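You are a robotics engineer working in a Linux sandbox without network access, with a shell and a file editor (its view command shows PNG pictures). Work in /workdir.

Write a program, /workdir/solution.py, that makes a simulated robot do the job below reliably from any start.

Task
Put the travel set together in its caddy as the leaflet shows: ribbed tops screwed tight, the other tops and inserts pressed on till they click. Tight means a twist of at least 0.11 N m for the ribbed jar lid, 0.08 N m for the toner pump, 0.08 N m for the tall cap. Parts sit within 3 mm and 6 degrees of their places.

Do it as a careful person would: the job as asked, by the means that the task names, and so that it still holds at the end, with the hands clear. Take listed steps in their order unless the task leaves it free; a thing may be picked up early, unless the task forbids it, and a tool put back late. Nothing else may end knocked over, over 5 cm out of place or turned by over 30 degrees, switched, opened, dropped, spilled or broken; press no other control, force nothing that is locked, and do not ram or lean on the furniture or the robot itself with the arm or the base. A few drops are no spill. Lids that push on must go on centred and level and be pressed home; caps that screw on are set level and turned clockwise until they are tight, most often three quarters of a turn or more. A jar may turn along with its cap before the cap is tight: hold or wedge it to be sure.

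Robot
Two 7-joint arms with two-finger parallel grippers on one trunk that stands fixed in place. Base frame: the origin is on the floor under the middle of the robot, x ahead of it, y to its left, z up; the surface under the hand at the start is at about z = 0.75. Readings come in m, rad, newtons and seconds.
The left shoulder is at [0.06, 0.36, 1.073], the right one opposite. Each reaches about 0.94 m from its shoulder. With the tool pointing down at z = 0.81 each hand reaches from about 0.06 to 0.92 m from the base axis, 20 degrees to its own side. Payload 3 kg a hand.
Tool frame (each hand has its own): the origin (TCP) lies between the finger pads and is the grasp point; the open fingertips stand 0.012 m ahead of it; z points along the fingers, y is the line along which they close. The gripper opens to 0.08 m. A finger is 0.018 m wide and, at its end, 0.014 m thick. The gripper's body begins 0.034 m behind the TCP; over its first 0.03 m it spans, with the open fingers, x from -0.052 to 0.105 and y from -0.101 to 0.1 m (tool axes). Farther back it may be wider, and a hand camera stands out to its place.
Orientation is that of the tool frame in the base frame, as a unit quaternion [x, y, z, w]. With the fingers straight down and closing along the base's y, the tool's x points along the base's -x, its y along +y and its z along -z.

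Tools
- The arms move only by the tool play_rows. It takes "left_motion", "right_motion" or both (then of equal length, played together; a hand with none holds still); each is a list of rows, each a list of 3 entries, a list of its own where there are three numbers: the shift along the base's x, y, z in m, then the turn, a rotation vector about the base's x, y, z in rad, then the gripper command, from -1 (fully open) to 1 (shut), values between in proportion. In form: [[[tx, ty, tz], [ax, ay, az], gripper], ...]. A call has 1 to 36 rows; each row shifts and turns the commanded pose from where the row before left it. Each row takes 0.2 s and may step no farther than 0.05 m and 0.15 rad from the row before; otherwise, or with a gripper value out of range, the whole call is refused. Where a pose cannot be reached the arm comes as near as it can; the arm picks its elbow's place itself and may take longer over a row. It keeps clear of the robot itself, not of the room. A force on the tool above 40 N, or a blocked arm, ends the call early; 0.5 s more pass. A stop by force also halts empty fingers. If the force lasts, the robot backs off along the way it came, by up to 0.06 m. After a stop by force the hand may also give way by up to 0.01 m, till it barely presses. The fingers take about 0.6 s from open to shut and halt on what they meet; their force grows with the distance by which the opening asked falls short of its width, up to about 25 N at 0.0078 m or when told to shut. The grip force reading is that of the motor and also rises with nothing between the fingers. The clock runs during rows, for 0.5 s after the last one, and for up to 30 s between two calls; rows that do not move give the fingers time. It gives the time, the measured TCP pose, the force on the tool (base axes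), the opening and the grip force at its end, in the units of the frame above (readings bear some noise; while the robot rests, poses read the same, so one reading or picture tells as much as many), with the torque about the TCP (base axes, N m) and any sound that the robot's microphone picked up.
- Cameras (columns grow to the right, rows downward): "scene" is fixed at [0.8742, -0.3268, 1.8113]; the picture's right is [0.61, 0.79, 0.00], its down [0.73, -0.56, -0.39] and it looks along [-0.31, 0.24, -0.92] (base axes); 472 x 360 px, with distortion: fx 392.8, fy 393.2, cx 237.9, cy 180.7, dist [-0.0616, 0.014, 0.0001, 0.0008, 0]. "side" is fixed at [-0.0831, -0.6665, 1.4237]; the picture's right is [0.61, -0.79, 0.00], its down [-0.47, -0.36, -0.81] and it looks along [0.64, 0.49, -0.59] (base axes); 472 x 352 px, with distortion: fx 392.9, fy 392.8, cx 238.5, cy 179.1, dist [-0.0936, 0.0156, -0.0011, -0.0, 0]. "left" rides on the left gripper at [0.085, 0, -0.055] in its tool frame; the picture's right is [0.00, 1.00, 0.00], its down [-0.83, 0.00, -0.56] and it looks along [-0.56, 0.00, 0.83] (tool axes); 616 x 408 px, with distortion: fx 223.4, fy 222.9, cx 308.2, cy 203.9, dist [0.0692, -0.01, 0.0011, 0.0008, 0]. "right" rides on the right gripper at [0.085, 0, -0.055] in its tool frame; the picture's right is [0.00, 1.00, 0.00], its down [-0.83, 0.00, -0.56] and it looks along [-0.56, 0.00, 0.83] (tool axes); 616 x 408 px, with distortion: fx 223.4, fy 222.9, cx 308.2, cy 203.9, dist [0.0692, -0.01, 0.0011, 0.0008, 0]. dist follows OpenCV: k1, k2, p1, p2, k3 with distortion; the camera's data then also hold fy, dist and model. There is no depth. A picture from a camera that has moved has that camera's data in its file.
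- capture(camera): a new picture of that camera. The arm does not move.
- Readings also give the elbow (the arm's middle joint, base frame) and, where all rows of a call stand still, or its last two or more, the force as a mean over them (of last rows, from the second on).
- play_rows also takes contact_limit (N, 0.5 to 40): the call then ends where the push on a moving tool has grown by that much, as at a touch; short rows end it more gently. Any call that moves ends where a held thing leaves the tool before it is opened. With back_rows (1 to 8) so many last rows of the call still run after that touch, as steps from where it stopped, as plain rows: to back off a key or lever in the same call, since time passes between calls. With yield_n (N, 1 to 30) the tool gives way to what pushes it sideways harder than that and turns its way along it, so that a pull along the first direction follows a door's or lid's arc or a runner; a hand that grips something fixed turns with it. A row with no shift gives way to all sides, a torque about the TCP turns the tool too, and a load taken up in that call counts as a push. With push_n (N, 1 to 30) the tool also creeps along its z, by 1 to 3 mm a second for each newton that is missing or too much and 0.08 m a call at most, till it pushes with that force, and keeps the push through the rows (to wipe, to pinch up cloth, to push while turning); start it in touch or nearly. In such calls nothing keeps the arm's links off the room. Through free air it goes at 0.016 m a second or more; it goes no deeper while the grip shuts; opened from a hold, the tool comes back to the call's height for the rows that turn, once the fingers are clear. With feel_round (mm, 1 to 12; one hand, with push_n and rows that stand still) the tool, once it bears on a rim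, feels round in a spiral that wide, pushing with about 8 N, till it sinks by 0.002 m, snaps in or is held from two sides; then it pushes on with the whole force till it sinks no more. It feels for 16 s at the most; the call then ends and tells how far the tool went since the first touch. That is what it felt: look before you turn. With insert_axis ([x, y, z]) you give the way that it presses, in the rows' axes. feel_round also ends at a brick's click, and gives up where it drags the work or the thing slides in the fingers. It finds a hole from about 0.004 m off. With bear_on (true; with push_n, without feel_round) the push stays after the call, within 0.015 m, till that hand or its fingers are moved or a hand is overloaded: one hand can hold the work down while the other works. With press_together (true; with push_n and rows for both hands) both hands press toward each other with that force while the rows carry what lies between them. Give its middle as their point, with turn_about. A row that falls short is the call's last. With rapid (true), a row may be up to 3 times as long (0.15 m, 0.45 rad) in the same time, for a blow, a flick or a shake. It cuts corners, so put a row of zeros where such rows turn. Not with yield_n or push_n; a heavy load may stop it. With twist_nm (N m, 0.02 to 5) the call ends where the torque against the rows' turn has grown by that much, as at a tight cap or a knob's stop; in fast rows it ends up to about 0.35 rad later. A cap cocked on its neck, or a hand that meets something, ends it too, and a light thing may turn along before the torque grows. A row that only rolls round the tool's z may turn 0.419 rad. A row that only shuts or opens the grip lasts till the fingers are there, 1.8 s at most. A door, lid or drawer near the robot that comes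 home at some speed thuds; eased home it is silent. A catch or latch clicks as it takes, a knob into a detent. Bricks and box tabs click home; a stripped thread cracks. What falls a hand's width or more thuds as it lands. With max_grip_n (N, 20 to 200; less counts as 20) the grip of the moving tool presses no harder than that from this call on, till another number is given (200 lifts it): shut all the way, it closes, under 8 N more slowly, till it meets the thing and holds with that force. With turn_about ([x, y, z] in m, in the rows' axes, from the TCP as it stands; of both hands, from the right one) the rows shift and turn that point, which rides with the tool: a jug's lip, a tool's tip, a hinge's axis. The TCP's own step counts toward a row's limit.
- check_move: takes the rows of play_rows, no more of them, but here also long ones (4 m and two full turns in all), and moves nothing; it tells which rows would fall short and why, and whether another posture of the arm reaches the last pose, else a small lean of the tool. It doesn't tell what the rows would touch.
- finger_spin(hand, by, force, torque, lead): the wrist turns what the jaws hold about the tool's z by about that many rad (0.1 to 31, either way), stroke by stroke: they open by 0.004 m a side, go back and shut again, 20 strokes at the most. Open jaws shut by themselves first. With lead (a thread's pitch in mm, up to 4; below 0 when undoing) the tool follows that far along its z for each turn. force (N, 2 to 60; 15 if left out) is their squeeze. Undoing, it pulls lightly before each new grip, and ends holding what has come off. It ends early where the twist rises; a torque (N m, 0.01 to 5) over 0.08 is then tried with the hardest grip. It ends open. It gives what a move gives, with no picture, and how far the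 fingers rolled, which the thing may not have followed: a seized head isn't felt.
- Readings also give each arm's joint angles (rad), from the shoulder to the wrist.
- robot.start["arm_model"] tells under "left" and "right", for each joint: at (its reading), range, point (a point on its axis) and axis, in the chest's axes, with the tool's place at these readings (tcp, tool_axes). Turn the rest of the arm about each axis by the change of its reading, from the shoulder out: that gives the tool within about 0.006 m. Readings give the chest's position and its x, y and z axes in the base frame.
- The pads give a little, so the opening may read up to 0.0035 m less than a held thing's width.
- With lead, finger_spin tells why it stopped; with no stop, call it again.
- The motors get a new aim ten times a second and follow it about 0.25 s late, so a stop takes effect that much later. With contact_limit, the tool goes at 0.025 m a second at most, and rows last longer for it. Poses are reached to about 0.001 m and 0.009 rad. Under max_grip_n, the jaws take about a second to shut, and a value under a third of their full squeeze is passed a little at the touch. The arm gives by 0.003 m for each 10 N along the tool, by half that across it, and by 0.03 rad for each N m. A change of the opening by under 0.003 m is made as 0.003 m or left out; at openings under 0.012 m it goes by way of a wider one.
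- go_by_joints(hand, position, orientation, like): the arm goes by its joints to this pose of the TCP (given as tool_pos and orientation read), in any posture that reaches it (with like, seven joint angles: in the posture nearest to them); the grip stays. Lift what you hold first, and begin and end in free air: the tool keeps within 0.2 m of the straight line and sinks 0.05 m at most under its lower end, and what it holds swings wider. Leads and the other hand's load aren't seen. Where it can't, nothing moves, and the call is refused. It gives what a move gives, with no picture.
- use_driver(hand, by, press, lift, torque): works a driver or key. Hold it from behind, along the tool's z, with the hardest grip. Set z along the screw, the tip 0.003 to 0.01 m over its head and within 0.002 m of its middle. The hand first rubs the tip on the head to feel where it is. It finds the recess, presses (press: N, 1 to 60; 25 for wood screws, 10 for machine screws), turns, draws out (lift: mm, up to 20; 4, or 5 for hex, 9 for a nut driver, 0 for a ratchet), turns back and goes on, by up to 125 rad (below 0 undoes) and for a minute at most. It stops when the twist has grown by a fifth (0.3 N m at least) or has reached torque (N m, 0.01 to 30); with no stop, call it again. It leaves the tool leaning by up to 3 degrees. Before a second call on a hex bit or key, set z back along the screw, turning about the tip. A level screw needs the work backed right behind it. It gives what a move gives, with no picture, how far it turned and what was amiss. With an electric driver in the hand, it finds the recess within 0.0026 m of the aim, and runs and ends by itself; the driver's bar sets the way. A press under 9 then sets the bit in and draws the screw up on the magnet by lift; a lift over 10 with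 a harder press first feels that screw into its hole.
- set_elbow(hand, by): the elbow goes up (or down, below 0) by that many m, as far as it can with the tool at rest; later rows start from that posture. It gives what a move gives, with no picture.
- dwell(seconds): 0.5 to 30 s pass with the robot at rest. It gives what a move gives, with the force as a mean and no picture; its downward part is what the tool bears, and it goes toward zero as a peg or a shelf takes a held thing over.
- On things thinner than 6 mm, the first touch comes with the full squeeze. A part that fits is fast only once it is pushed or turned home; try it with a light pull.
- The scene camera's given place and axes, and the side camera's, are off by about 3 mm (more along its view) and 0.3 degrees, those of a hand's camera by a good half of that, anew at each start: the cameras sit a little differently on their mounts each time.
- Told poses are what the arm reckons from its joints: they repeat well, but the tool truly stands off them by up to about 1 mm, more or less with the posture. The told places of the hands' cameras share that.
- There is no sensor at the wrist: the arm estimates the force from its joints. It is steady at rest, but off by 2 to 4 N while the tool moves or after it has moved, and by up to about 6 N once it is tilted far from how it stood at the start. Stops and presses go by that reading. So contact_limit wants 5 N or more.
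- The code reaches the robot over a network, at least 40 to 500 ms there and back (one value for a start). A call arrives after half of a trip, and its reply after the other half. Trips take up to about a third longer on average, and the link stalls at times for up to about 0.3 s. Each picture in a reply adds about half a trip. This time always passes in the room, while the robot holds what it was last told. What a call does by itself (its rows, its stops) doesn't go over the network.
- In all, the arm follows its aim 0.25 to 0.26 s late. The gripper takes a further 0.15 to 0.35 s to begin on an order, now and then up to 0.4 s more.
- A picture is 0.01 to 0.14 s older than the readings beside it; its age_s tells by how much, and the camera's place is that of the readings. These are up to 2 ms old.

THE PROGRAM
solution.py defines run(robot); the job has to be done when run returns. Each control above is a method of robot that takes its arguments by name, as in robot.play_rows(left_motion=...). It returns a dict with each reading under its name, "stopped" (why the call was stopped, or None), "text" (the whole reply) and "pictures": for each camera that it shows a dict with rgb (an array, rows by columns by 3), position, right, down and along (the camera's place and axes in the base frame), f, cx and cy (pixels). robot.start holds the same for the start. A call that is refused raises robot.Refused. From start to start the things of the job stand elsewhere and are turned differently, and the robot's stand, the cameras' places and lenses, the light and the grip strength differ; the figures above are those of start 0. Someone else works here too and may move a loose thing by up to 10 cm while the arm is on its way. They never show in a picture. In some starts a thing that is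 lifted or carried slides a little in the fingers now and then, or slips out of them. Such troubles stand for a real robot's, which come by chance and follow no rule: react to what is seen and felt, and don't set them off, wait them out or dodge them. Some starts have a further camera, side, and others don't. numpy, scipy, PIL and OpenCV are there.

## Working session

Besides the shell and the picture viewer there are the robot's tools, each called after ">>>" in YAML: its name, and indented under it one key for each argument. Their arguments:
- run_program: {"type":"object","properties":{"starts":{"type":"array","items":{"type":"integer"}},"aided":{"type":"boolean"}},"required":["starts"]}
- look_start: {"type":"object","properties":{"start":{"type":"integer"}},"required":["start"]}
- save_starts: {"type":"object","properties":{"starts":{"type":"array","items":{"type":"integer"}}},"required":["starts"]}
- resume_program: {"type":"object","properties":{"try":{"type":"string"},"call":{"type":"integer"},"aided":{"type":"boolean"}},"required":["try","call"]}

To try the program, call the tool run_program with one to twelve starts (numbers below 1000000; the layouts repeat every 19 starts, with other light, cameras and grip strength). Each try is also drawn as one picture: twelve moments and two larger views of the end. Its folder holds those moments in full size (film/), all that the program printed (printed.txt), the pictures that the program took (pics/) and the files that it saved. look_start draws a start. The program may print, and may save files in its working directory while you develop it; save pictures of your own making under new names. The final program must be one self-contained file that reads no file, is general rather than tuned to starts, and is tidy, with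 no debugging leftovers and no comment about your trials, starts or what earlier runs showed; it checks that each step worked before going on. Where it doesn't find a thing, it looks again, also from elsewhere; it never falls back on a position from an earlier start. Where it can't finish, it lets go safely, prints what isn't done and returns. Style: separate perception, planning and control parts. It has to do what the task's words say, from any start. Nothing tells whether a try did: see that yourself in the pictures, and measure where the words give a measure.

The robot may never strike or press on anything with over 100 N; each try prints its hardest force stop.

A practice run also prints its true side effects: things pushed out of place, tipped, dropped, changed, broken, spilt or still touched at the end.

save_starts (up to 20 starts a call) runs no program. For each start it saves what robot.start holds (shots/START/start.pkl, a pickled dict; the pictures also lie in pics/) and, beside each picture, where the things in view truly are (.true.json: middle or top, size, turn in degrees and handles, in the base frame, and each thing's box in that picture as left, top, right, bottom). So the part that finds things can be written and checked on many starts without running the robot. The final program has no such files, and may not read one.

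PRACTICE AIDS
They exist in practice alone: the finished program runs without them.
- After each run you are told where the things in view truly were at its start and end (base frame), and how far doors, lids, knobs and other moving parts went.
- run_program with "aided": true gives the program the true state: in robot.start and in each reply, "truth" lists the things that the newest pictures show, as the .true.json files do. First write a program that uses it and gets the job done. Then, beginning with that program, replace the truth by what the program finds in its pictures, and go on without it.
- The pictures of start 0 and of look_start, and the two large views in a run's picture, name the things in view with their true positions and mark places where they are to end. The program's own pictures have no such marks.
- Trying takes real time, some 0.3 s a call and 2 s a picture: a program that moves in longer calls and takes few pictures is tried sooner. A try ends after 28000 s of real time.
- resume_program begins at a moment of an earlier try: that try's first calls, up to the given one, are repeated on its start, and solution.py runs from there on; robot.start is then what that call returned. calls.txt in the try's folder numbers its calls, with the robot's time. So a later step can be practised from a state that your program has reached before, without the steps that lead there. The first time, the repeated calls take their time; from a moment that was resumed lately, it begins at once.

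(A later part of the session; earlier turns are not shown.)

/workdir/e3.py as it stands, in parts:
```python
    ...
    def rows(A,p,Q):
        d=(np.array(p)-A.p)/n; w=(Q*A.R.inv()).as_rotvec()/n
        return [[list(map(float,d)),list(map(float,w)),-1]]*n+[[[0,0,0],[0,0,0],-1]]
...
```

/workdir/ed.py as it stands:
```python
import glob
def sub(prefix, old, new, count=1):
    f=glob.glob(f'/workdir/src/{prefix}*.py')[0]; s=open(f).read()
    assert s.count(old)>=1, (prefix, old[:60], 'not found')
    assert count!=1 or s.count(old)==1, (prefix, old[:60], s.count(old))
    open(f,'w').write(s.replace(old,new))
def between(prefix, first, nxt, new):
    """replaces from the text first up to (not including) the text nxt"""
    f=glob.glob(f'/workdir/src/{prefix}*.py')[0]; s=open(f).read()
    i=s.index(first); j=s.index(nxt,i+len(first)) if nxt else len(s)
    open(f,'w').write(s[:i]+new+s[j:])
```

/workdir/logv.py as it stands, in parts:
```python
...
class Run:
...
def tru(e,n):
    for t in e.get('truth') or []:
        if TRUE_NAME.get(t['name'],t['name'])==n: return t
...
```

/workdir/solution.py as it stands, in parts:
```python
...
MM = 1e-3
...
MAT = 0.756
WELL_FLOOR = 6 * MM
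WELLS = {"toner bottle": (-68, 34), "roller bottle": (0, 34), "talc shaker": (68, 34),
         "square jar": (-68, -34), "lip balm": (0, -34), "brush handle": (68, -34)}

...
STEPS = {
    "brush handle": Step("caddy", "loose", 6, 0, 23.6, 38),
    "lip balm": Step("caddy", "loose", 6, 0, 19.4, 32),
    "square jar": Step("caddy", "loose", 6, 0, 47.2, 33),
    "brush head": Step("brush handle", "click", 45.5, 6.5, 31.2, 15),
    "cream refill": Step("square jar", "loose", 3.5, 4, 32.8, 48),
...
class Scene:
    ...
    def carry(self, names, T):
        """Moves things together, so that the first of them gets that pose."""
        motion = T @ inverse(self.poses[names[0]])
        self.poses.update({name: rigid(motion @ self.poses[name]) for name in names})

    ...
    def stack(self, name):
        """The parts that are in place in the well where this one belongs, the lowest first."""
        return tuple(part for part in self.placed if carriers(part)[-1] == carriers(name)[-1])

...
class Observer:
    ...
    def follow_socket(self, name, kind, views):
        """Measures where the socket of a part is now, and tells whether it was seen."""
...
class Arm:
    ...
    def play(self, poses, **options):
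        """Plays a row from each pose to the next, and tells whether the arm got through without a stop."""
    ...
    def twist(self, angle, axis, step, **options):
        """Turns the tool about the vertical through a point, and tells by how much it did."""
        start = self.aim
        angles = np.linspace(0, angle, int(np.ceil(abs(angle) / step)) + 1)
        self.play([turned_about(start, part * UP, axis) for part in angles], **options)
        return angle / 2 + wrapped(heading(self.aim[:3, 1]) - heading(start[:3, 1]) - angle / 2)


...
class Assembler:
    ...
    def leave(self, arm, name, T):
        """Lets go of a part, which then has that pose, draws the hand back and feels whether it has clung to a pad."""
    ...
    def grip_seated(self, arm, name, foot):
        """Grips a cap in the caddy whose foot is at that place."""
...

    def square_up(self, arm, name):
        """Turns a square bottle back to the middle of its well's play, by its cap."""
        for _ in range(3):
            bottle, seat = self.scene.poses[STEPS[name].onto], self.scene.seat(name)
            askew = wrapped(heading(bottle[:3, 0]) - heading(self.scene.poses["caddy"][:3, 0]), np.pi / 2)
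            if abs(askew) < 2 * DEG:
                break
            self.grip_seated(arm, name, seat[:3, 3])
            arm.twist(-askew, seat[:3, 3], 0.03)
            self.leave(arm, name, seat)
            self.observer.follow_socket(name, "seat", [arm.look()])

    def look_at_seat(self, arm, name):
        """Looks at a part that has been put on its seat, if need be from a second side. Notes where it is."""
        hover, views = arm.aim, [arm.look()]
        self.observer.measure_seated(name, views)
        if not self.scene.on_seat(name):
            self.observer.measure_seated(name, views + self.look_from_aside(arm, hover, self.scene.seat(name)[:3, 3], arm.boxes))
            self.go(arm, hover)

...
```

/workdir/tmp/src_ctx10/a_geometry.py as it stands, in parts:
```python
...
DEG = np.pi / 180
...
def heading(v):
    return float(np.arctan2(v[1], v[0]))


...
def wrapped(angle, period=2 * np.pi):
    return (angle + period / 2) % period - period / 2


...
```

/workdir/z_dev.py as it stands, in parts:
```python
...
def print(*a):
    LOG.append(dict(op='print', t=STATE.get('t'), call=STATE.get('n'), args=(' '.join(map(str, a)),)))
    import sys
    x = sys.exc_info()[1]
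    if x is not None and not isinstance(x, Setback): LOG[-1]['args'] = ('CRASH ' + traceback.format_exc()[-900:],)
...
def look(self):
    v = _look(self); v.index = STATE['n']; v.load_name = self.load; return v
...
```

View /workdir/tmp/a.png

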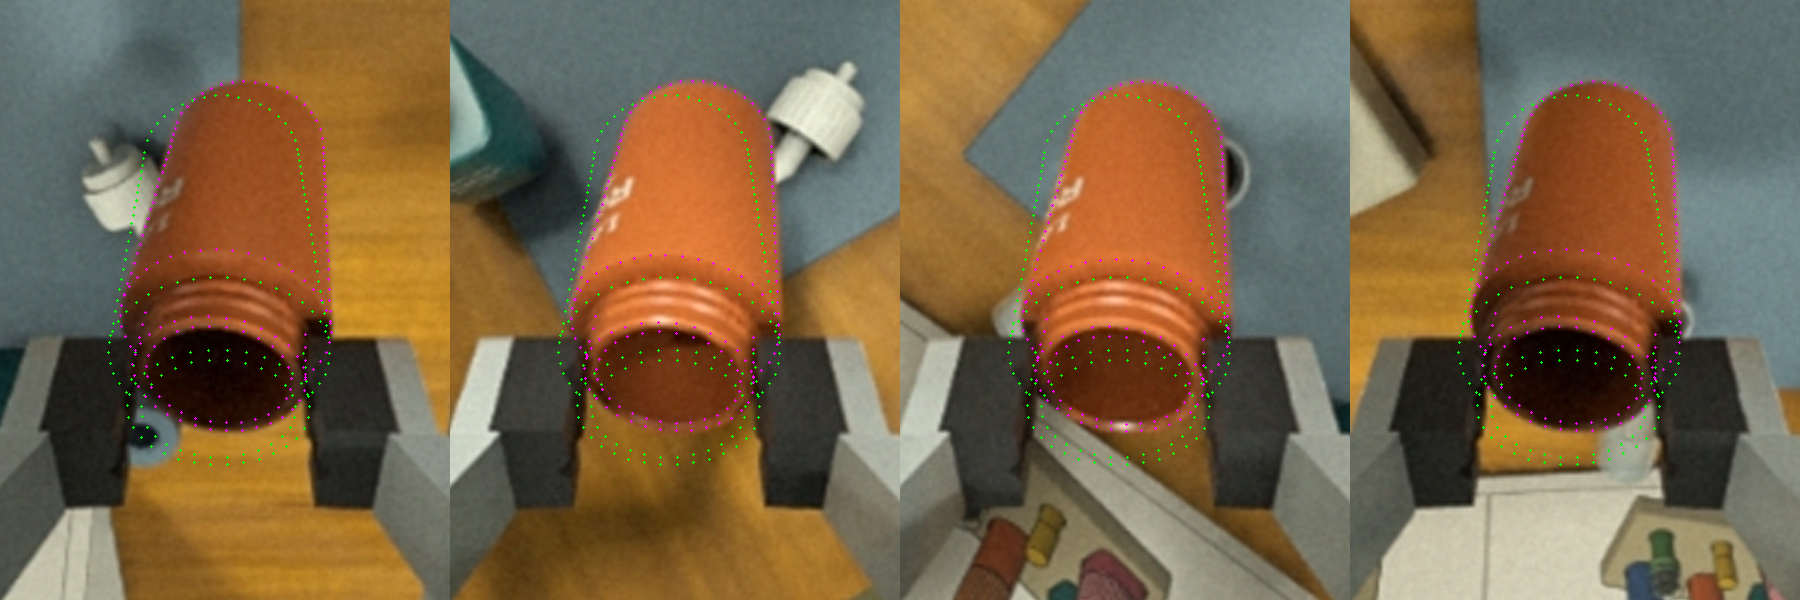

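```bash
cd /workdir; cat > t_yaw.py <<'EOF'
from logv import *
for d in sorted(glob.glob('runs/%s_start*'%sys.argv[1])):
    r=str(int(d[5:8]))+'_'+d.split('start')[1]; R=Run(r); rows=[]; last=None
    for e in R.log:
        if not e.get('truth'): continue
        c,j,t=(tru(e,n) for n in ('caddy','square jar','toner bottle'))
        if c and j and 'square jar' in (e.get('placed') or []):
            a=(j['turn']-c['turn']+45)%90-45; b=(t['turn']-c['turn']+45)%90-45 if t and 'toner bottle' in e['placed'] else None
            P=e['before']; m=[round(wrapped(heading(P[n][:3,0])-heading(P['caddy'][:3,0]),np.pi/2)/DEG,1) if n in e['placed'] else None for n in ('square jar','toner bottle')]
            if (a,b)!=last: rows.append('%d:%s/%s(%s/%s)'%(e['call'],a,b,*m)); last=(a,b)
    print(r,' '.join(rows))
EOF
python - <<'EOF'
from logv import *
R=Run('34_44'); print([e for e in R.log if e.get('truth')][-1]['truth'][:3])
EOF
python t_yaw.py 034
```

```text
[{'name': 'travel caddy', 'centre': [0.493, -0.009, 0.762], 'size': [0.21, 0.136, 0.024], 'yaw': -84.0, 'tilt': 0, 'foot_top_z': [0.75, 0.774]}, {'name': 'square jar', 'centre': [0.452, 0.055, 0.776], 'size': [0.048, 0.048, 0.041], 'yaw': 1.0, 'tilt': 0, 'foot_top_z': [0.756, 0.797]}, {'name': 'cream refill', 'centre': [0.453, 0.055, 0.783], 'size': [0.033, 0.033, 0.047], 'yaw': 11.0, 'tilt': 0, 'foot_top_z': [0.76, 0.807]}]Traceback (most recent call last):
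  File "/workdir/t_yaw.py", line 8, in <module>
    a=(j['turn']-c['turn']+45)%90-45; b=(t['turn']-c['turn']+45)%90-45 if t and 'toner bottle' in e['placed'] else None
       ~^^^^^^^^
KeyError: 'turn'
```

```bash
cd /workdir; sed -i "s/\['turn'\]/['yaw']/g" t_yaw.py; python t_yaw.py 034
```

```text
34_13 157:0.0/None(0.5/None) 291:-6.0/None(-1.8/None) 296:-4.0/None(-1.8/None) 300:-1.0/None(-3.1/None) 359:-1.0/1.0(-2.0/0.2) 441:-1.0/0.0(-2.0/1.1) 466:-1.0/-7.0(-2.0/1.1) 471:-1.0/-6.0(-2.0/1.1) 475:-1.0/0.0(-2.0/-5.4) 531:-1.0/1.0(-2.0/-0.3)
34_3 83:0.0/None(0.4/None) 208:-5.0/None(1.8/None) 217:0.0/None(-4.5/None) 225:2.0/None(-2.2/None) 362:2.0/1.0(1.1/0.4) 378:2.0/0.0(1.1/0.4) 413:2.0/-1.0(1.1/0.5) 435:2.0/-7.0(1.1/0.5) 440:2.0/-6.0(1.1/0.5) 444:2.0/-1.0(1.1/-4.9)
34_40 82:0.0/None(0.3/None) 201:-5.0/None(0.6/None) 210:-2.0/None(-3.2/None) 218:2.0/None(-3.8/None) 275:2.0/0.0(-1.2/0.3) 368:1.0/-4.0(-1.2/0.9) 377:1.0/-1.0(-1.2/-3.7)
34_44 98:-1.0/None(-0.5/None) 114:0.0/None(-0.5/None) 209:-6.0/None(0.2/None) 214:-4.0/None(0.2/None) 284:-4.0/1.0(-1.0/0.6) 357:-4.0/0.0(-1.0/0.6) 386:-4.0/-7.0(-1.0/0.6) 391:-5.0/-6.0(-1.0/0.6) 395:-5.0/-2.0(-1.0/-4.2)
34_46 82:0.0/None(-0.6/None) 202:-6.0/None(-0.4/None) 207:-5.0/None(-0.4/None) 259:-5.0/-1.0(0.6/-0.9) 373:-5.0/-7.0(0.6/-0.5) 378:-5.0/-4.0(0.6/-0.5) 382:-5.0/-1.0(0.6/-3.2) 390:-5.0/1.0(0.6/-2.2) 486:-6.0/1.0(0.6/0.9) 491:-5.0/1.0(0.6/0.9)
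34_48 81:0.0/None(-0.2/None) 186:-6.0/None(1.0/None) 191:-5.0/None(1.0/None) 243:-5.0/0.0(0.7/-0.3) 279:-5.0/-1.0(0.7/-0.3) 329:-5.0/0.0(0.7/0.4) 358:-6.0/-8.0(0.7/0.4) 363:-6.0/-7.0(0.7/0.4) 367:-6.0/-1.0(0.7/-5.3) 495:-5.0/0.0(0.7/-0.9)
34_49 93:0.0/None(0.7/None) 222:-6.0/None(0.1/None) 227:-5.0/None(0.1/None) 281:-5.0/0.0(-1.3/-0.9) 370:-5.0/-7.0(-1.3/-1.0) 375:-5.0/-5.0(-1.3/-1.0) 379:-5.0/0.0(-1.3/-4.2)
34_50 88:0.0/None(-0.2/None) 194:-5.0/None(-0.1/None) 203:0.0/None(-4.9/None) 296:0.0/0.0(-1.4/0.5) 424:0.0/-7.0(-1.4/0.7) 429:-1.0/-6.0(-1.4/0.7) 433:-1.0/0.0(-1.4/-5.4)
34_53 89:0.0/None(1.3/None) 188:-1.0/None(-0.9/None) 210:-5.0/None(-0.9/None) 219:-1.0/None(-3.9/None) 227:1.0/None(-2.2/None) 282:1.0/0.0(-0.5/0.5)
34_54 83:0.0/None(0.0/None) 209:-6.0/None(0.7/None) 214:-5.0/None(0.7/None) 281:-5.0/0.0(1.1/-0.3) 391:-5.0/-7.0(1.1/-0.3) 400:-5.0/-3.0(1.1/-4.1) 404:-5.0/-1.0(1.1/-4.1) 512:-5.0/0.0(1.1/-0.1)
34_55 116:0.0/None(-0.4/None) 207:-1.0/None(-2.4/None) 246:-6.0/None(-0.5/None) 251:-5.0/None(-0.5/None) 255:-1.0/None(-4.3/None) 316:-1.0/0.0(-1.6/-0.0) 428:-1.0/-8.0(-1.6/-0.4) 433:-1.0/-6.0(-1.6/-0.4) 437:-1.0/0.0(-1.6/-6.1) 528:-2.0/-1.0(-1.6/-0.3) 560:-1.0/-1.0(-1.6/-1.5)
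34_56 82:0.0/None(0.1/None) 203:-5.0/None(0.3/None) 208:-6.0/None(0.3/None) 212:-3.0/None(-3.3/None) 232:-2.0/None(-1.9/None) 270:-3.0/None(-1.9/None) 275:-3.0/-1.0(-1.9/-0.8) 289:-2.0/-1.0(-1.9/-0.8) 371:-2.0/-7.0(-1.9/-0.4) 376:-2.0/-6.0(-1.9/-0.4) 380:-2.0/0.0(-1.9/-5.7) 495:-2.0/1.0(-1.9/-0.3)
```

```bash
cd /workdir; python - <<'EOF'
from ed import *
between('e2','    def square_up(','    def look_at_seat(','''    def square_up(self, arm, name):
        """Turns a square bottle by its cap from the stop at which screwing has left it to the middle of its well's play."""
        scene, bottle, askew = self.scene, STEPS[name].onto, -WELL_PLAY
        for _ in range(2):
            seat = scene.seat(name)
            self.grip_seated(arm, name, seat[:3, 3])
            arm.twist(-askew, seat[:3, 3], 0.03)
            self.leave(arm, name, seat)
            scene.carry(scene.stack(name), scene.seat(bottle))
            self.observer.follow_socket(name, "seat", [arm.look()])
            askew = wrapped(heading(scene.poses[bottle][:3, 0]) - heading(scene.poses["caddy"][:3, 0]), np.pi / 2)
            if abs(askew) < 3.5 * DEG:
                break

''')
sub('b2','WELL_FLOOR = 6 * MM\n','WELL_FLOOR = 6 * MM\nWELL_PLAY = 5.3 * DEG  # how far a square bottle can turn in its well, either way\n')
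EOF
cat src/*.py z_dev.py > solution.py; cat mock_all.sh; timeout 570 bash mock_all.sh
```

```text
export OMP_NUM_THREADS=1 OPENBLAS_NUM_THREADS=1
(python t_mock.py 0 2 3 4 5 7 9 10 11 12 > tmp/o1 2>&1 &  python t_mock.py 13 14 15 16 17 18 20 25 27 > tmp/o2 2>&1; wait); cat tmp/o1 tmp/o2 | cut -c1-520
0 cpu 18 t 879 pics 110 jumps 8   balm cap:l 87>0f w20 5cm | toner pump:r 90>0s w27 16cm | slow toner pump 100 | THE TRAVEL SET IS COMPLETE.
2 cpu 11 t 806 pics 105 jumps 3   slow jar lid 91 | toner pump:r 89>0s w27 6cm | slow toner pump 99 | THE TRAVEL SET IS COMPLETE.
3 cpu 19 t 919 pics 111 jumps 10   slow jar lid 94 | toner pump:r 90>0s w27 3cm | slow toner pump 100 | narrow cover:l 91>90f w26 14cm | narrow cover:r 90>0f w26 2cm | THE TRAVEL SET IS COMPLETE.
4 cpu 32 t 945 pics 117 jumps 6   brush handle:r 91>90f w54 9cm | brush handle:r 90>0f w23 14cm | toner bottle:l 71>0f w35 9cm | toner pump:l 90>90f w3 13cm | toner pump:l 90>0s w27 9cm | slow toner pump 93 | THE TRAVEL SET IS COMPLETE.
5 cpu 65 t 951 pics 117 jumps 7   wide cover:r 63>90f w32 16cm | wide cover:r 90>0f w32 6cm | balm cap:l 0>0f w20 9cm | slow jar lid 90 | toner pump:l 87>90f w3 23cm | toner pump:l 90>0s w27 16cm | slow toner pump 92 | THE TRAVEL SET IS COMPLETE.
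7 cpu 25 t 949 pics 111 jumps 5   slow jar lid 124 | toner pump:l 89>90f w3 31cm | toner pump:r 90>0s w27 21cm | slow toner pump 99 | talc cap:r 0>0f w37 9cm | THE TRAVEL SET IS COMPLETE.
9 cpu 48 t 972 pics 117 jumps 9   slow jar lid 90 | roller bottle:l 89>90f w34 11cm | roller bottle:r 90>0f w34 4cm | sifter:r 0>0f w32 7cm | toner pump:l 89>90f w27 24cm | toner pump:l 90>0s w27 23cm | slow toner pump 92 | THE TRAVEL SET IS COMPLETE.
10 cpu 16 t 846 pics 108 jumps 4   toner pump:l 90>90f w27 6cm | toner pump:r 90>0s w27 12cm | slow toner pump 98 | THE TRAVEL SET IS COMPLETE.
11 cpu 44 t 927 pics 113 jumps 7   brush handle:r 50>0f w23 34cm | balm cap:l 87>0f w20 8cm | slow jar lid 90 | toner pump:l 90>0s w27 5cm | THE TRAVEL SET IS COMPLETE.
12 cpu 21 t 929 pics 114 jumps 6   tight balm cap 0.5 | roller bottle:l 68>0f w34 15cm | tight roller bottle 0.7 | toner pump:l 84>90f w27 16cm | toner pump:l 90>90f w27 5cm | toner pump:l 90>0s w27 22cm | slow toner pump 94 | THE TRAVEL SET IS COMPLETE.
13 cpu 23 t 939 pics 120 jumps 10   brush handle:r 90>90f w54 34cm | brush handle:r 90>0f w23 11cm | brush head:r 0>0f w31 15cm | wide cover:r 0>0f w32 19cm | toner pump:l 91>90f w27 9cm | toner pump:l 90>0s w27 12cm | slow toner pump 90 | THE TRAVEL SET IS COMPLETE.
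14 cpu 15 t 861 pics 111 jumps 5   roller ball:r 0>0f w20 23cm | tight roller ball 0.1 | ball holder:l 15>0f w26 4cm | toner pump:l 88>0s w27 26cm | slow toner pump 91 | THE TRAVEL SET IS COMPLETE.
15 cpu 22 t 898 pics 112 jumps 7   tight square jar 0.4 | slow jar lid 93 | toner pump:l 103>90f w27 14cm | toner pump:l 90>0n w27 39cm | pump button:l 0>0f w18 12cm | narrow cover:l 15>0f w26 16cm | THE TRAVEL SET IS COMPLETE.
16 cpu 28 t 892 pics 110 jumps 5   balm cap:l 85>0f w20 5cm | slow jar lid 97 | toner pump:l 89>0s w27 13cm | slow toner pump 92 | THE TRAVEL SET IS COMPLETE.
17 cpu 32 t 961 pics 116 jumps 7   lip balm:r 90>90f w19 56cm | lip balm:r 90>0f w19 2cm | balm cap:l 87>0f w20 20cm | slow jar lid 92 | toner pump:r 89>0s w27 7cm | slow toner pump 102 | THE TRAVEL SET IS COMPLETE.
18 cpu 16 t 839 pics 105 jumps 3   slow jar lid 91 | toner pump:l 94>0s w27 5cm | slow toner pump 90 | THE TRAVEL SET IS COMPLETE.
20 cpu 17 t 869 pics 108 jumps 4   toner pump:l 89>90f w3 14cm | toner pump:l 90>0s w27 19cm | slow toner pump 92 | THE TRAVEL SET IS COMPLETE.
25 cpu 51 t 922 pics 114 jumps 5   toner bottle:l 0>0f w35 23cm | tight square jar 1.7 | talc shaker:r 58>0f w38 36cm | toner pump:l 90>0s w27 5cm | slow toner pump 91 | narrow cover:l 89>0f w26 15cm | THE TRAVEL SET IS COMPLETE.
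27 cpu 30 t 943 pics 111 jumps 8   tight square jar 1.8 | slow jar lid 91 | toner pump:l 88>90f w27 23cm | toner pump:r 90>0s w27 20cm | slow toner pump 102 | narrow cover:l 89>0f w26 5cm | THE TRAVEL SET IS COMPLETE.
```

>>> run_program:
  starts: [3,53,57,58,61,62,64,66,71,70,69,68]
  aided: true

```text
start 3: the program ran to its end; ended at 1230 s after 597 calls; force stops 0; side effects: none; picture: runs/035_start3/film.png
truly, at the start (base frame, m): travel caddy middle [0.49, -0.116, 0.762], turned 117.0 degrees; square jar middle [0.484, 0.093, 0.776], turned 155.0 degrees; cream refill middle [0.435, 0.169, 0.779], turned 167.0 degrees; toner bottle middle [0.609, 0.207, 0.798], turned 175.0 degrees; lip balm middle [0.503, 0.194, 0.781], turned -37.0 degrees; roller bottle middle [0.583, 0.15, 0.788], turned -90.0 degrees; roller ball middle [0.46, -0.269, 0.766], turned 12.0 degrees; talc shaker middle [0.577, -0.288, 0.789], turned 24.0 degrees; brush handle middle [0.544, -0.358, 0.783], turned 49.0 degrees; ribbed jar lid middle [0.415, 0.073, 0.767], turned -90.0 degrees; toner pump middle [0.526, 0.269, 0.769], turned 20.0 degrees; pump button middle [0.41, 0.21, 0.763], turned -90.0 degrees; narrow cover middle [0.637, 0.089, 0.764], turned -99.0 degrees; balm cap middle [0.483, 0.286, 0.767], turned 89.0 degrees; ball holder middle [0.563, 0.099, 0.766], turned 82.0 degrees; tall cap middle [0.395, -0.427, 0.774], turned -29.0 degrees
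truly, at the end (base frame, m): travel caddy middle [0.492, -0.116, 0.762], turned 116.0 degrees; square jar middle [0.553, -0.162, 0.776], turned 116.0 degrees; cream refill middle [0.553, -0.161, 0.783], turned 139.0 degrees; toner bottle middle [0.492, -0.191, 0.798], turned 116.0 degrees; lip balm middle [0.523, -0.101, 0.781], turned -61.0 degrees; roller bottle middle [0.461, -0.13, 0.788], turned 138.0 degrees; roller ball middle [0.461, -0.131, 0.833], turned -66.0 degrees; talc shaker middle [0.432, -0.069, 0.789], turned -120.0 degrees; brush handle middle [0.493, -0.04, 0.783], turned 116.0 degrees; ribbed jar lid middle [0.553, -0.162, 0.8], turned 144.0 degrees; toner pump middle [0.492, -0.191, 0.815], turned 44.0 degrees; pump button middle [0.492, -0.191, 0.857], turned -99.0 degrees; narrow cover middle [0.492, -0.191, 0.857], turned -70.0 degrees; balm cap middle [0.523, -0.101, 0.8], turned 88.0 degrees; ball holder middle [0.461, -0.13, 0.823], turned -64.0 degrees; tall cap middle [0.461, -0.13, 0.831], turned -155.0 degrees
t=1230 cpu=84 setbacks=5 The travel set is complete.

start 53: the program ran to its end; ended at 951 s after 524 calls; force stops 0; side effects: none; picture: runs/035_start53/film.png
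truly, at the start (base frame, m): travel caddy middle [0.644, -0.154, 0.762], turned 170.0 degrees; square jar middle [0.539, 0.154, 0.776], turned 87.0 degrees; cream refill middle [0.552, 0.085, 0.779], turned 46.0 degrees; toner bottle middle [0.618, 0.139, 0.798], turned 127.0 degrees; lip balm middle [0.735, 0.231, 0.781], turned -85.0 degrees; roller bottle middle [0.725, 0.064, 0.788], turned 14.0 degrees; roller ball middle [0.581, -0.445, 0.766], turned 122.0 degrees; talc shaker middle [0.724, -0.379, 0.789], turned -118.0 degrees; brush handle middle [0.595, -0.323, 0.783], turned 150.0 degrees; ribbed jar lid middle [0.555, 0.013, 0.765], turned -79.0 degrees; toner pump middle [0.633, 0.273, 0.769], turned -161.0 degrees; pump button middle [0.698, 0.211, 0.763], turned 80.0 degrees; narrow cover middle [0.571, 0.311, 0.766], turned 51.0 degrees; balm cap middle [0.574, 0.246, 0.767], turned -52.0 degrees; ball holder middle [0.701, 0.01, 0.76], turned -88.0 degrees; tall cap middle [0.536, -0.443, 0.774], turned 2.0 degrees
truly, at the end (base frame, m): travel caddy middle [0.645, -0.154, 0.762], turned 170.0 degrees; square jar middle [0.718, -0.132, 0.776], turned 80.0 degrees; cream refill middle [0.719, -0.132, 0.783], turned 6.0 degrees; toner bottle middle [0.706, -0.2, 0.798], turned 80.0 degrees; lip balm middle [0.652, -0.121, 0.781], turned -82.0 degrees; roller bottle middle [0.64, -0.187, 0.788], turned -87.0 degrees; roller ball middle [0.64, -0.187, 0.833], turned 31.0 degrees; talc shaker middle [0.572, -0.175, 0.789], turned -82.0 degrees; brush handle middle [0.585, -0.108, 0.783], turned -168.0 degrees; ribbed jar lid middle [0.718, -0.132, 0.8], turned 163.0 degrees; toner pump middle [0.706, -0.2, 0.815], turned -58.0 degrees; pump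 button middle [0.706, -0.2, 0.857], turned 43.0 degrees; narrow cover middle [0.706, -0.2, 0.857], turned -14.0 degrees; balm cap middle [0.652, -0.121, 0.8], turned -131.0 degrees; ball holder middle [0.64, -0.187, 0.823], turned 75.0 degrees; tall cap middle [0.64, -0.187, 0.831], turned 148.0 degrees
t=951 cpu=65 setbacks=0 The travel set is complete.

start 57: the program ran to its end; ended at 948 s after 518 calls; force stops 0; side effects: none; picture: runs/035_start57/film.png
truly, at the start (base frame, m): travel caddy middle [0.58, -0.167, 0.762], turned -92.0 degrees; square jar middle [0.566, -0.008, 0.776], turned -147.0 degrees; cream refill middle [0.573, 0.151, 0.779], turned 156.0 degrees; toner bottle middle [0.656, -0.01, 0.798], turned 145.0 degrees; lip balm middle [0.586, 0.09, 0.781], turned -67.0 degrees; roller bottle middle [0.461, 0.131, 0.788], turned -28.0 degrees; roller ball middle [0.608, -0.314, 0.766], turned -21.0 degrees; talc shaker middle [0.531, -0.339, 0.789], turned 40.0 degrees; brush handle middle [0.602, -0.412, 0.783], turned 142.0 degrees; ribbed jar lid middle [0.436, 0.009, 0.767], turned -159.0 degrees; toner pump middle [0.505, 0.216, 0.769], turned 147.0 degrees; pump button middle [0.439, 0.189, 0.763], turned 26.0 degrees; narrow cover middle [0.701, 0.3, 0.762], turned -89.0 degrees; balm cap middle [0.549, 0.272, 0.76], turned 1.0 degrees; ball holder middle [0.474, 0.074, 0.766], turned 3.0 degrees; tall cap middle [0.457, -0.315, 0.772], turned -173.0 degrees
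truly, at the end (base frame, m): travel caddy middle [0.581, -0.167, 0.762], turned -93.0 degrees; square jar middle [0.552, -0.097, 0.776], turned -93.0 degrees; cream refill middle [0.551, -0.097, 0.783], turned 119.0 degrees; toner bottle middle [0.619, -0.102, 0.798], turned 177.0 degrees; lip balm middle [0.547, -0.165, 0.781], turned -57.0 degrees; roller bottle middle [0.616, -0.168, 0.788], turned 160.0 degrees; roller ball middle [0.616, -0.168, 0.833], turned -92.0 degrees; talc shaker middle [0.611, -0.237, 0.789], turned 27.0 degrees; brush handle middle [0.543, -0.233, 0.783], turned 173.0 degrees; ribbed jar lid middle [0.552, -0.097, 0.8], turned 96.0 degrees; toner pump middle [0.619, -0.102, 0.815], turned 15.0 degrees; pump button middle [0.619, -0.102, 0.857], turned -8.0 degrees; narrow cover middle [0.619, -0.102, 0.857], turned -154.0 degrees; balm cap middle [0.547, -0.165, 0.8], turned -82.0 degrees; ball holder middle [0.616, -0.168, 0.823], turned -139.0 degrees; tall cap middle [0.616, -0.168, 0.831], turned -4.0 degrees
t=948 cpu=59 setbacks=1 The travel set is complete.

start 58: the program ran to its end; ended at 2790 s after 1498 calls; force stops 0; side effects: ts pump on the floor; picture: runs/035_start58/film.png
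truly, at the start (base frame, m): travel caddy middle [0.501, -0.047, 0.762], turned 22.0 degrees; square jar middle [0.483, 0.141, 0.776], turned 77.0 degrees; cream refill middle [0.472, 0.224, 0.779], turned 63.0 degrees; toner bottle middle [0.586, 0.091, 0.798], turned 170.0 degrees; lip balm middle [0.547, 0.257, 0.781], turned -90.0 degrees; roller bottle middle [0.583, 0.2, 0.788], turned -90.0 degrees; roller ball middle [0.558, -0.379, 0.766], turned -8.0 degrees; talc shaker middle [0.467, -0.221, 0.789], turned 56.0 degrees; brush handle middle [0.471, -0.4, 0.783], turned 49.0 degrees; ribbed jar lid middle [0.415, 0.123, 0.767], turned -90.0 degrees; toner pump middle [0.649, 0.242, 0.763], turned -5.0 degrees; pump button middle [0.397, 0.244, 0.763], turned -65.0 degrees; narrow cover middle [0.441, 0.311, 0.768], turned 35.0 degrees; balm cap middle [0.382, 0.308, 0.767], turned -80.0 degrees; ball holder middle [0.531, 0.206, 0.766], turned -36.0 degrees; tall cap middle [0.573, -0.312, 0.774], turned 7.0 degrees
truly, at the end (base frame, m): travel caddy middle [0.509, -0.048, 0.762], turned 17.0 degrees; square jar middle [0.454, -0.101, 0.776], turned 18.0 degrees; cream refill middle [0.454, -0.101, 0.783], turned 11.0 degrees; toner bottle middle [0.433, -0.036, 0.798], turned -162.0 degrees; lip balm middle [0.52, -0.08, 0.781], turned -108.0 degrees; roller bottle middle [0.499, -0.015, 0.788], turned -81.0 degrees; roller ball middle [0.558, -0.379, 0.766], turned -8.0 degrees; talc shaker middle [0.564, 0.005, 0.789], turned 97.0 degrees; brush handle middle [0.585, -0.06, 0.783], turned 68.0 degrees; ribbed jar lid middle [0.454, -0.101, 0.8], turned 140.0 degrees; toner pump middle [0.172, -0.182, 0.013], turned -20.0 degrees; pump button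 middle [0.398, 0.245, 0.763], turned -65.0 degrees; narrow cover middle [0.442, 0.312, 0.768], turned 35.0 degrees; balm cap middle [0.52, -0.08, 0.8], turned -175.0 degrees; ball holder middle [0.495, -0.262, 0.766], turned 161.0 degrees; tall cap middle [0.499, -0.015, 0.831], turned 163.0 degrees
t=2790 cpu=500 setbacks=34 Not done: ball holder, toner pump, roller ball, pump button, narrow cover.

start 61: the program ran to its end; ended at 1246 s after 552 calls; force stops 0; side effects: none; picture: runs/035_start61/film.png
truly, at the start (base frame, m): travel caddy middle [0.627, -0.022, 0.762], turned -91.0 degrees; square jar middle [0.578, 0.125, 0.776], turned -84.0 degrees; cream refill middle [0.615, 0.306, 0.779], turned 85.0 degrees; toner bottle middle [0.674, 0.101, 0.786], turned -92.0 degrees; lip balm middle [0.639, 0.26, 0.781], turned 169.0 degrees; roller bottle middle [0.712, 0.245, 0.788], turned 110.0 degrees; roller ball middle [0.529, -0.298, 0.766], turned 88.0 degrees; talc shaker middle [0.699, -0.232, 0.789], turned -173.0 degrees; brush handle middle [0.529, -0.147, 0.762], turned 54.0 degrees; ribbed jar lid middle [0.531, 0.227, 0.767], turned 96.0 degrees; toner pump middle [0.721, 0.356, 0.769], turned 132.0 degrees; pump button middle [0.543, 0.281, 0.763], turned -176.0 degrees; narrow cover middle [0.506, 0.393, 0.768], turned -102.0 degrees; balm cap middle [0.622, 0.385, 0.767], turned 154.0 degrees; ball holder middle [0.566, 0.338, 0.766], turned 179.0 degrees; tall cap middle [0.493, -0.166, 0.773], turned -143.0 degrees
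truly, at the end (base frame, m): travel caddy middle [0.629, -0.023, 0.762], turned -91.0 degrees; square jar middle [0.596, 0.046, 0.776], turned -91.0 degrees; cream refill middle [0.595, 0.047, 0.783], turned 47.0 degrees; toner bottle middle [0.664, 0.046, 0.798], turned -92.0 degrees; lip balm middle [0.595, -0.022, 0.781], turned 130.0 degrees; roller bottle middle [0.663, -0.023, 0.788], turned -82.0 degrees; roller ball middle [0.664, -0.023, 0.833], turned 22.0 degrees; talc shaker middle [0.661, -0.092, 0.789], turned -149.0 degrees; brush handle middle [0.593, -0.089, 0.783], turned 158.0 degrees; ribbed jar lid middle [0.596, 0.046, 0.8], turned -35.0 degrees; toner pump middle [0.664, 0.046, 0.815], turned -138.0 degrees; pump button middle [0.664, 0.046, 0.857], turned -154.0 degrees; narrow cover middle [0.664, 0.046, 0.857], turned 175.0 degrees; balm cap middle [0.595, -0.022, 0.8], turned -169.0 degrees; ball holder middle [0.663, -0.023, 0.823], turned -44.0 degrees; tall cap middle [0.663, -0.023, 0.831], turned -60.0 degrees
t=1246 cpu=69 setbacks=1 The travel set is complete.

start 62: the program ran to its end; ended at 1684 s after 827 calls; force stops 0; side effects: none; picture: runs/035_start62/film.png
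truly, at the start (base frame, m): travel caddy middle [0.603, -0.186, 0.762], turned -73.0 degrees; square jar middle [0.607, 0.009, 0.776], turned 76.0 degrees; cream refill middle [0.547, 0.092, 0.779], turned -168.0 degrees; toner bottle middle [0.709, 0.067, 0.798], turned 163.0 degrees; lip balm middle [0.694, 0.17, 0.781], turned 88.0 degrees; roller bottle middle [0.585, 0.178, 0.788], turned -36.0 degrees; roller ball middle [0.53, -0.341, 0.766], turned 145.0 degrees; talc shaker middle [0.497, -0.413, 0.789], turned -120.0 degrees; brush handle middle [0.55, -0.499, 0.783], turned -163.0 degrees; ribbed jar lid middle [0.515, 0.023, 0.767], turned -90.0 degrees; toner pump middle [0.714, 0.22, 0.769], turned 78.0 degrees; pump button middle [0.649, 0.159, 0.763], turned -59.0 degrees; narrow cover middle [0.477, 0.202, 0.768], turned 75.0 degrees; balm cap middle [0.665, 0.248, 0.767], turned 151.0 degrees; ball holder middle [0.595, 0.1, 0.766], turned -90.0 degrees; tall cap middle [0.687, -0.493, 0.774], turned -108.0 degrees
truly, at the end (base frame, m): travel caddy middle [0.603, -0.186, 0.762], turned -75.0 degrees; square jar middle [0.553, -0.13, 0.776], turned 105.0 degrees; cream refill middle [0.553, -0.129, 0.783], turned -165.0 degrees; toner bottle middle [0.532, 0.046, 0.798], turned -120.0 degrees; lip balm middle [0.57, -0.194, 0.781], turned 92.0 degrees; roller bottle middle [0.636, -0.177, 0.788], turned 173.0 degrees; roller ball middle [0.636, -0.177, 0.833], turned 38.0 degrees; talc shaker middle [0.655, -0.242, 0.789], turned -127.0 degrees; brush handle middle [0.588, -0.26, 0.783], turned -132.0 degrees; ribbed jar lid middle [0.553, -0.13, 0.8], turned 164.0 degrees; toner pump middle [0.532, 0.046, 0.819], turned 50.0 degrees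; pump button middle [0.649, 0.159, 0.763], turned -59.0 degrees; narrow cover middle [0.477, 0.202, 0.768], turned 75.0 degrees; balm cap middle [0.57, -0.194, 0.8], turned 110.0 degrees; ball holder middle [0.636, -0.177, 0.823], turned -121.0 degrees; tall cap middle [0.636, -0.177, 0.831], turned 106.0 degrees
t=1684 cpu=163 setbacks=18 Not done: toner bottle, toner pump, pump button, narrow cover.

start 64: the program ran to its end; ended at 932 s after 518 calls; force stops 0; side effects: none; picture: runs/035_start64/film.png
truly, at the start (base frame, m): travel caddy middle [0.562, -0.118, 0.762], turned -134.0 degrees; square jar middle [0.451, 0.206, 0.776], turned 111.0 degrees; cream refill middle [0.443, 0.138, 0.779], turned -91.0 degrees; toner bottle middle [0.615, 0.064, 0.798], turned -91.0 degrees; lip balm middle [0.539, 0.188, 0.781], turned -157.0 degrees; roller bottle middle [0.646, 0.155, 0.788], turned 8.0 degrees; roller ball middle [0.589, -0.317, 0.766], turned 60.0 degrees; talc shaker middle [0.657, -0.348, 0.789], turned 73.0 degrees; brush handle middle [0.6, -0.371, 0.783], turned 104.0 degrees; ribbed jar lid middle [0.513, 0.061, 0.767], turned 121.0 degrees; toner pump middle [0.65, 0.325, 0.763], turned 85.0 degrees; pump button middle [0.564, 0.226, 0.763], turned 123.0 degrees; narrow cover middle [0.418, 0.304, 0.766], turned -66.0 degrees; balm cap middle [0.506, 0.281, 0.767], turned 59.0 degrees; ball holder middle [0.559, 0.134, 0.766], turned 168.0 degrees; tall cap middle [0.523, -0.375, 0.774], turned 39.0 degrees
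truly, at the end (base frame, m): travel caddy middle [0.564, -0.118, 0.762], turned -134.0 degrees; square jar middle [0.586, -0.045, 0.776], turned 46.0 degrees; cream refill middle [0.586, -0.045, 0.783], turned -116.0 degrees; toner bottle middle [0.635, -0.092, 0.798], turned -133.0 degrees; lip balm middle [0.539, -0.095, 0.781], turned 132.0 degrees; roller bottle middle [0.588, -0.141, 0.788], turned -178.0 degrees; roller ball middle [0.588, -0.14, 0.833], turned -40.0 degrees; talc shaker middle [0.542, -0.191, 0.789], turned 65.0 degrees; brush handle middle [0.492, -0.143, 0.783], turned 156.0 degrees; ribbed jar lid middle [0.586, -0.045, 0.8], turned 58.0 degrees; toner pump middle [0.635, -0.092, 0.815], turned 136.0 degrees; pump button middle [0.635, -0.092, 0.857], turned 149.0 degrees; narrow cover middle [0.635, -0.092, 0.857], turned -78.0 degrees; balm cap middle [0.539, -0.095, 0.8], turned -6.0 degrees; ball holder middle [0.588, -0.141, 0.823], turned 5.0 degrees; tall cap middle [0.588, -0.141, 0.831], turned -155.0 degrees
t=932 cpu=64 setbacks=1 The travel set is complete.

start 66: the program ran to its end; ended at 1136 s after 568 calls; force stops 0; side effects: none; picture: runs/035_start66/film.png
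truly, at the start (base frame, m): travel caddy middle [0.553, -0.082, 0.762], turned -100.0 degrees; square jar middle [0.565, 0.183, 0.776], turned 176.0 degrees; cream refill middle [0.544, 0.097, 0.779], turned 144.0 degrees; toner bottle middle [0.641, 0.284, 0.798], turned -77.0 degrees; lip balm middle [0.528, 0.266, 0.781], turned -116.0 degrees; roller bottle middle [0.704, 0.247, 0.768], turned -87.0 degrees; roller ball middle [0.509, -0.23, 0.766], turned 162.0 degrees; talc shaker middle [0.531, -0.287, 0.789], turned -141.0 degrees; brush handle middle [0.607, -0.396, 0.783], turned -87.0 degrees; ribbed jar lid middle [0.435, 0.088, 0.766], turned 96.0 degrees; toner pump middle [0.59, 0.339, 0.769], turned -95.0 degrees; pump button middle [0.577, 0.265, 0.763], turned -3.0 degrees; narrow cover middle [0.414, 0.322, 0.766], turned 166.0 degrees; balm cap middle [0.492, 0.335, 0.767], turned -50.0 degrees; ball holder middle [0.455, 0.256, 0.766], turned -73.0 degrees; tall cap middle [0.436, -0.277, 0.774], turned -63.0 degrees
truly, at the end (base frame, m): travel caddy middle [0.554, -0.082, 0.762], turned -102.0 degrees; square jar middle [0.534, -0.008, 0.776], turned 169.0 degrees; cream refill middle [0.535, -0.009, 0.783], turned 122.0 degrees; toner bottle middle [0.601, -0.022, 0.798], turned -102.0 degrees; lip balm middle [0.521, -0.075, 0.781], turned 160.0 degrees; roller bottle middle [0.586, -0.089, 0.788], turned 168.0 degrees; roller ball middle [0.587, -0.089, 0.833], turned 28.0 degrees; talc shaker middle [0.573, -0.156, 0.789], turned -136.0 degrees; brush handle middle [0.506, -0.142, 0.783], turned -43.0 degrees; ribbed jar lid middle [0.534, -0.008, 0.8], turned -9.0 degrees; toner pump middle [0.601, -0.022, 0.815], turned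 -21.0 degrees; pump button middle [0.601, -0.022, 0.857], turned -47.0 degrees; narrow cover middle [0.601, -0.022, 0.857], turned 149.0 degrees; balm cap middle [0.521, -0.075, 0.8], turned -137.0 degrees; ball holder middle [0.586, -0.089, 0.823], turned 164.0 degrees; tall cap middle [0.586, -0.089, 0.831], turned 116.0 degrees
t=1136 cpu=119 setbacks=3 The travel set is complete.

start 71: the program ran to its end; ended at 897 s after 519 calls; force stops 0; side effects: none; picture: runs/035_start71/film.png
truly, at the start (base frame, m): travel caddy middle [0.596, -0.121, 0.762], turned -89.0 degrees; square jar middle [0.558, 0.211, 0.776], turned -58.0 degrees; cream refill middle [0.473, 0.154, 0.779], turned 52.0 degrees; toner bottle middle [0.543, 0.101, 0.798], turned -137.0 degrees; lip balm middle [0.629, 0.204, 0.781], turned 178.0 degrees; roller bottle middle [0.613, 0.13, 0.788], turned 154.0 degrees; roller ball middle [0.647, -0.259, 0.76], turned -171.0 degrees; talc shaker middle [0.464, -0.425, 0.789], turned -101.0 degrees; brush handle middle [0.653, -0.415, 0.783], turned 54.0 degrees; ribbed jar lid middle [0.461, 0.087, 0.767], turned -94.0 degrees; toner pump middle [0.423, 0.214, 0.769], turned -127.0 degrees; pump button middle [0.456, 0.024, 0.757], turned 142.0 degrees; narrow cover middle [0.446, 0.301, 0.768], turned 63.0 degrees; balm cap middle [0.583, 0.288, 0.767], turned 130.0 degrees; ball holder middle [0.63, 0.022, 0.763], turned 125.0 degrees; tall cap middle [0.441, -0.34, 0.774], turned 80.0 degrees
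truly, at the end (base frame, m): travel caddy middle [0.597, -0.121, 0.762], turned -89.0 degrees; square jar middle [0.562, -0.053, 0.776], turned -89.0 degrees; cream refill middle [0.562, -0.053, 0.783], turned 27.0 degrees; toner bottle middle [0.631, -0.052, 0.798], turned 180.0 degrees; lip balm middle [0.563, -0.121, 0.781], turned 114.0 degrees; roller bottle middle [0.632, -0.12, 0.788], turned 49.0 degrees; talc shaker middle [0.633, -0.188, 0.789], turned -108.0 degrees; brush handle middle [0.565, -0.189, 0.783], turned 96.0 degrees; ribbed jar lid middle [0.562, -0.053, 0.8], turned 153.0 degrees; toner pump middle [0.631, -0.052, 0.815], turned -101.0 degrees; pump button middle [0.631, -0.052, 0.857], turned 122.0 degrees; narrow cover middle [0.631, -0.052, 0.857], turned -16.0 degrees; balm cap middle [0.563, -0.121, 0.8], turned 178.0 degrees; ball holder middle [0.632, -0.12, 0.823], turned 83.0 degrees; tall cap middle [0.632, -0.12, 0.831], turned -97.0 degrees; talc cap middle [0.633, -0.188, 0.826], turned 14.0 degrees
t=897 cpu=57 setbacks=0 The travel set is complete.

start 70: the program ran to its end; ended at 1581 s after 767 calls; force stops 0; side effects: none; picture: runs/035_start70/film.png
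truly, at the start (base frame, m): travel caddy middle [0.359, -0.069, 0.762], turned -92.0 degrees; square jar middle [0.367, 0.14, 0.776], turned -173.0 degrees; cream refill middle [0.321, 0.213, 0.779], turned 71.0 degrees; toner bottle middle [0.428, 0.12, 0.798], turned -91.0 degrees; lip balm middle [0.249, 0.166, 0.781], turned 170.0 degrees; roller bottle middle [0.406, 0.263, 0.788], turned -169.0 degrees; roller ball middle [0.251, -0.239, 0.766], turned 48.0 degrees; talc shaker middle [0.417, -0.309, 0.789], turned 142.0 degrees; brush handle middle [0.459, -0.185, 0.762], turned -177.0 degrees; ribbed jar lid middle [0.263, 0.094, 0.767], turned 52.0 degrees; toner pump middle [0.463, 0.299, 0.763], turned -152.0 degrees; pump button middle [0.299, 0.279, 0.763], turned 123.0 degrees; narrow cover middle [0.261, 0.3, 0.768], turned -92.0 degrees; balm cap middle [0.355, 0.309, 0.767], turned -113.0 degrees; ball holder middle [0.449, 0.193, 0.766], turned -104.0 degrees; tall cap middle [0.282, -0.375, 0.774], turned 28.0 degrees
truly, at the end (base frame, m): travel caddy middle [0.36, -0.07, 0.762], turned -93.0 degrees; square jar middle [0.33, -0.001, 0.776], turned 89.0 degrees; cream refill middle [0.33, -0.001, 0.783], turned 81.0 degrees; toner bottle middle [0.397, -0.004, 0.798], turned -93.0 degrees; lip balm middle [0.326, -0.068, 0.781], turned 143.0 degrees; roller bottle middle [0.394, -0.072, 0.788], turned 42.0 degrees; roller ball middle [0.394, -0.071, 0.833], turned 43.0 degrees; talc shaker middle [0.391, -0.139, 0.789], turned 168.0 degrees; brush handle middle [0.323, -0.136, 0.783], turned -93.0 degrees; ribbed jar lid middle [0.33, -0.001, 0.8], turned -55.0 degrees; toner pump middle [0.397, -0.004, 0.815], turned -139.0 degrees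; pump button middle [0.397, -0.004, 0.857], turned 48.0 degrees; narrow cover middle [0.397, -0.004, 0.857], turned -90.0 degrees; balm cap middle [0.326, -0.068, 0.8], turned -52.0 degrees; tall cap middle [0.394, -0.072, 0.831], turned -57.0 degrees; talc sifter middle [0.391, -0.139, 0.824], turned 64.0 degrees
t=1581 cpu=122 setbacks=8 The travel set is complete.

start 69: the program ran to its end; ended at 1175 s after 569 calls; force stops 0; side effects: none; picture: runs/035_start69/film.png
truly, at the start (base frame, m): travel caddy middle [0.63, 0.067, 0.762], turned 169.0 degrees; square jar middle [0.621, 0.205, 0.776], turned -70.0 degrees; cream refill middle [0.548, 0.315, 0.779], turned -154.0 degrees; toner bottle middle [0.712, 0.193, 0.798], turned -22.0 degrees; lip balm middle [0.664, 0.377, 0.781], turned -146.0 degrees; roller bottle middle [0.741, 0.318, 0.778], turned 60.0 degrees; roller ball middle [0.63, -0.308, 0.766], turned 160.0 degrees; talc shaker middle [0.49, -0.302, 0.789], turned 162.0 degrees; brush handle middle [0.635, -0.216, 0.783], turned -162.0 degrees; ribbed jar lid middle [0.494, 0.211, 0.767], turned -148.0 degrees; toner pump middle [0.716, 0.412, 0.763], turned -150.0 degrees; pump button middle [0.623, 0.265, 0.763], turned -153.0 degrees; narrow cover middle [0.491, 0.433, 0.768], turned -51.0 degrees; balm cap middle [0.658, 0.448, 0.767], turned -142.0 degrees; ball holder middle [0.635, 0.318, 0.766], turned -63.0 degrees; tall cap middle [0.566, -0.1, 0.768], turned -1.0 degrees
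truly, at the end (base frame, m): travel caddy middle [0.627, 0.079, 0.762], turned 158.0 degrees; square jar middle [0.703, 0.085, 0.776], turned -22.0 degrees; cream refill middle [0.703, 0.086, 0.783], turned -149.0 degrees; toner bottle middle [0.677, 0.023, 0.798], turned -20.0 degrees; lip balm middle [0.639, 0.111, 0.781], turned 153.0 degrees; roller bottle middle [0.615, 0.048, 0.788], turned 114.0 degrees; roller ball middle [0.615, 0.047, 0.833], turned 103.0 degrees; talc shaker middle [0.551, 0.073, 0.789], turned -156.0 degrees; brush handle middle [0.576, 0.135, 0.783], turned -116.0 degrees; ribbed jar lid middle [0.703, 0.085, 0.8], turned 140.0 degrees; toner pump middle [0.677, 0.023, 0.815], turned -115.0 degrees; pump button middle [0.677, 0.023, 0.857], turned -147.0 degrees; narrow cover middle [0.677, 0.023, 0.857], turned -39.0 degrees; balm cap middle [0.639, 0.111, 0.8], turned 117.0 degrees; ball holder middle [0.615, 0.048, 0.823], turned 172.0 degrees; tall cap middle [0.615, 0.048, 0.831], turned -176.0 degrees
t=1175 cpu=81 setbacks=4 The travel set is complete.

start 68: the program ran to its end; ended at 1152 s after 611 calls; force stops 0; side effects: none; picture: runs/035_start68/film.png
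truly, at the start (base frame, m): travel caddy middle [0.582, -0.078, 0.762], turned -90.0 degrees; square jar middle [0.535, 0.075, 0.776], turned -62.0 degrees; cream refill middle [0.634, 0.096, 0.779], turned 65.0 degrees; toner bottle middle [0.483, 0.245, 0.798], turned 11.0 degrees; lip balm middle [0.562, 0.161, 0.781], turned 163.0 degrees; roller bottle middle [0.657, 0.185, 0.788], turned -125.0 degrees; roller ball middle [0.625, -0.344, 0.766], turned -118.0 degrees; talc shaker middle [0.645, -0.275, 0.789], turned -117.0 degrees; brush handle middle [0.572, -0.199, 0.775], turned -44.0 degrees; ribbed jar lid middle [0.465, 0.123, 0.767], turned -90.0 degrees; toner pump middle [0.641, 0.343, 0.769], turned 79.0 degrees; pump button middle [0.585, 0.196, 0.763], turned 178.0 degrees; narrow cover middle [0.562, 0.313, 0.768], turned 128.0 degrees; balm cap middle [0.508, 0.371, 0.76], turned -176.0 degrees; ball holder middle [0.566, 0.254, 0.766], turned 170.0 degrees; tall cap middle [0.446, -0.329, 0.774], turned -87.0 degrees
truly, at the end (base frame, m): travel caddy middle [0.582, -0.08, 0.762], turned -92.0 degrees; square jar middle [0.551, -0.011, 0.776], turned -92.0 degrees; cream refill middle [0.551, -0.012, 0.783], turned 43.0 degrees; toner bottle middle [0.619, -0.014, 0.798], turned -4.0 degrees; lip balm middle [0.549, -0.079, 0.781], turned 102.0 degrees; roller bottle middle [0.607, -0.068, 0.793], turned 36.0 degrees; roller ball middle [0.585, -0.038, 0.817], turned 115.0 degrees; talc shaker middle [0.614, -0.15, 0.789], turned -104.0 degrees; brush handle middle [0.546, -0.147, 0.783], turned -47.0 degrees; ribbed jar lid middle [0.551, -0.011, 0.8], turned 169.0 degrees; toner pump middle [0.619, -0.014, 0.815], turned -159.0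 degrees; pump button middle [0.619, -0.014, 0.857], turned 147.0 degrees; narrow cover middle [0.619, -0.014, 0.857], turned 99.0 degrees; balm cap middle [0.549, -0.079, 0.8], turned -34.0 degrees; ball holder middle [0.59, -0.045, 0.812], turned 29.0 degrees; tall cap middle [0.587, -0.039, 0.817], turned 26.0 degrees
t=1152 cpu=96 setbacks=5 The travel set is complete.
```

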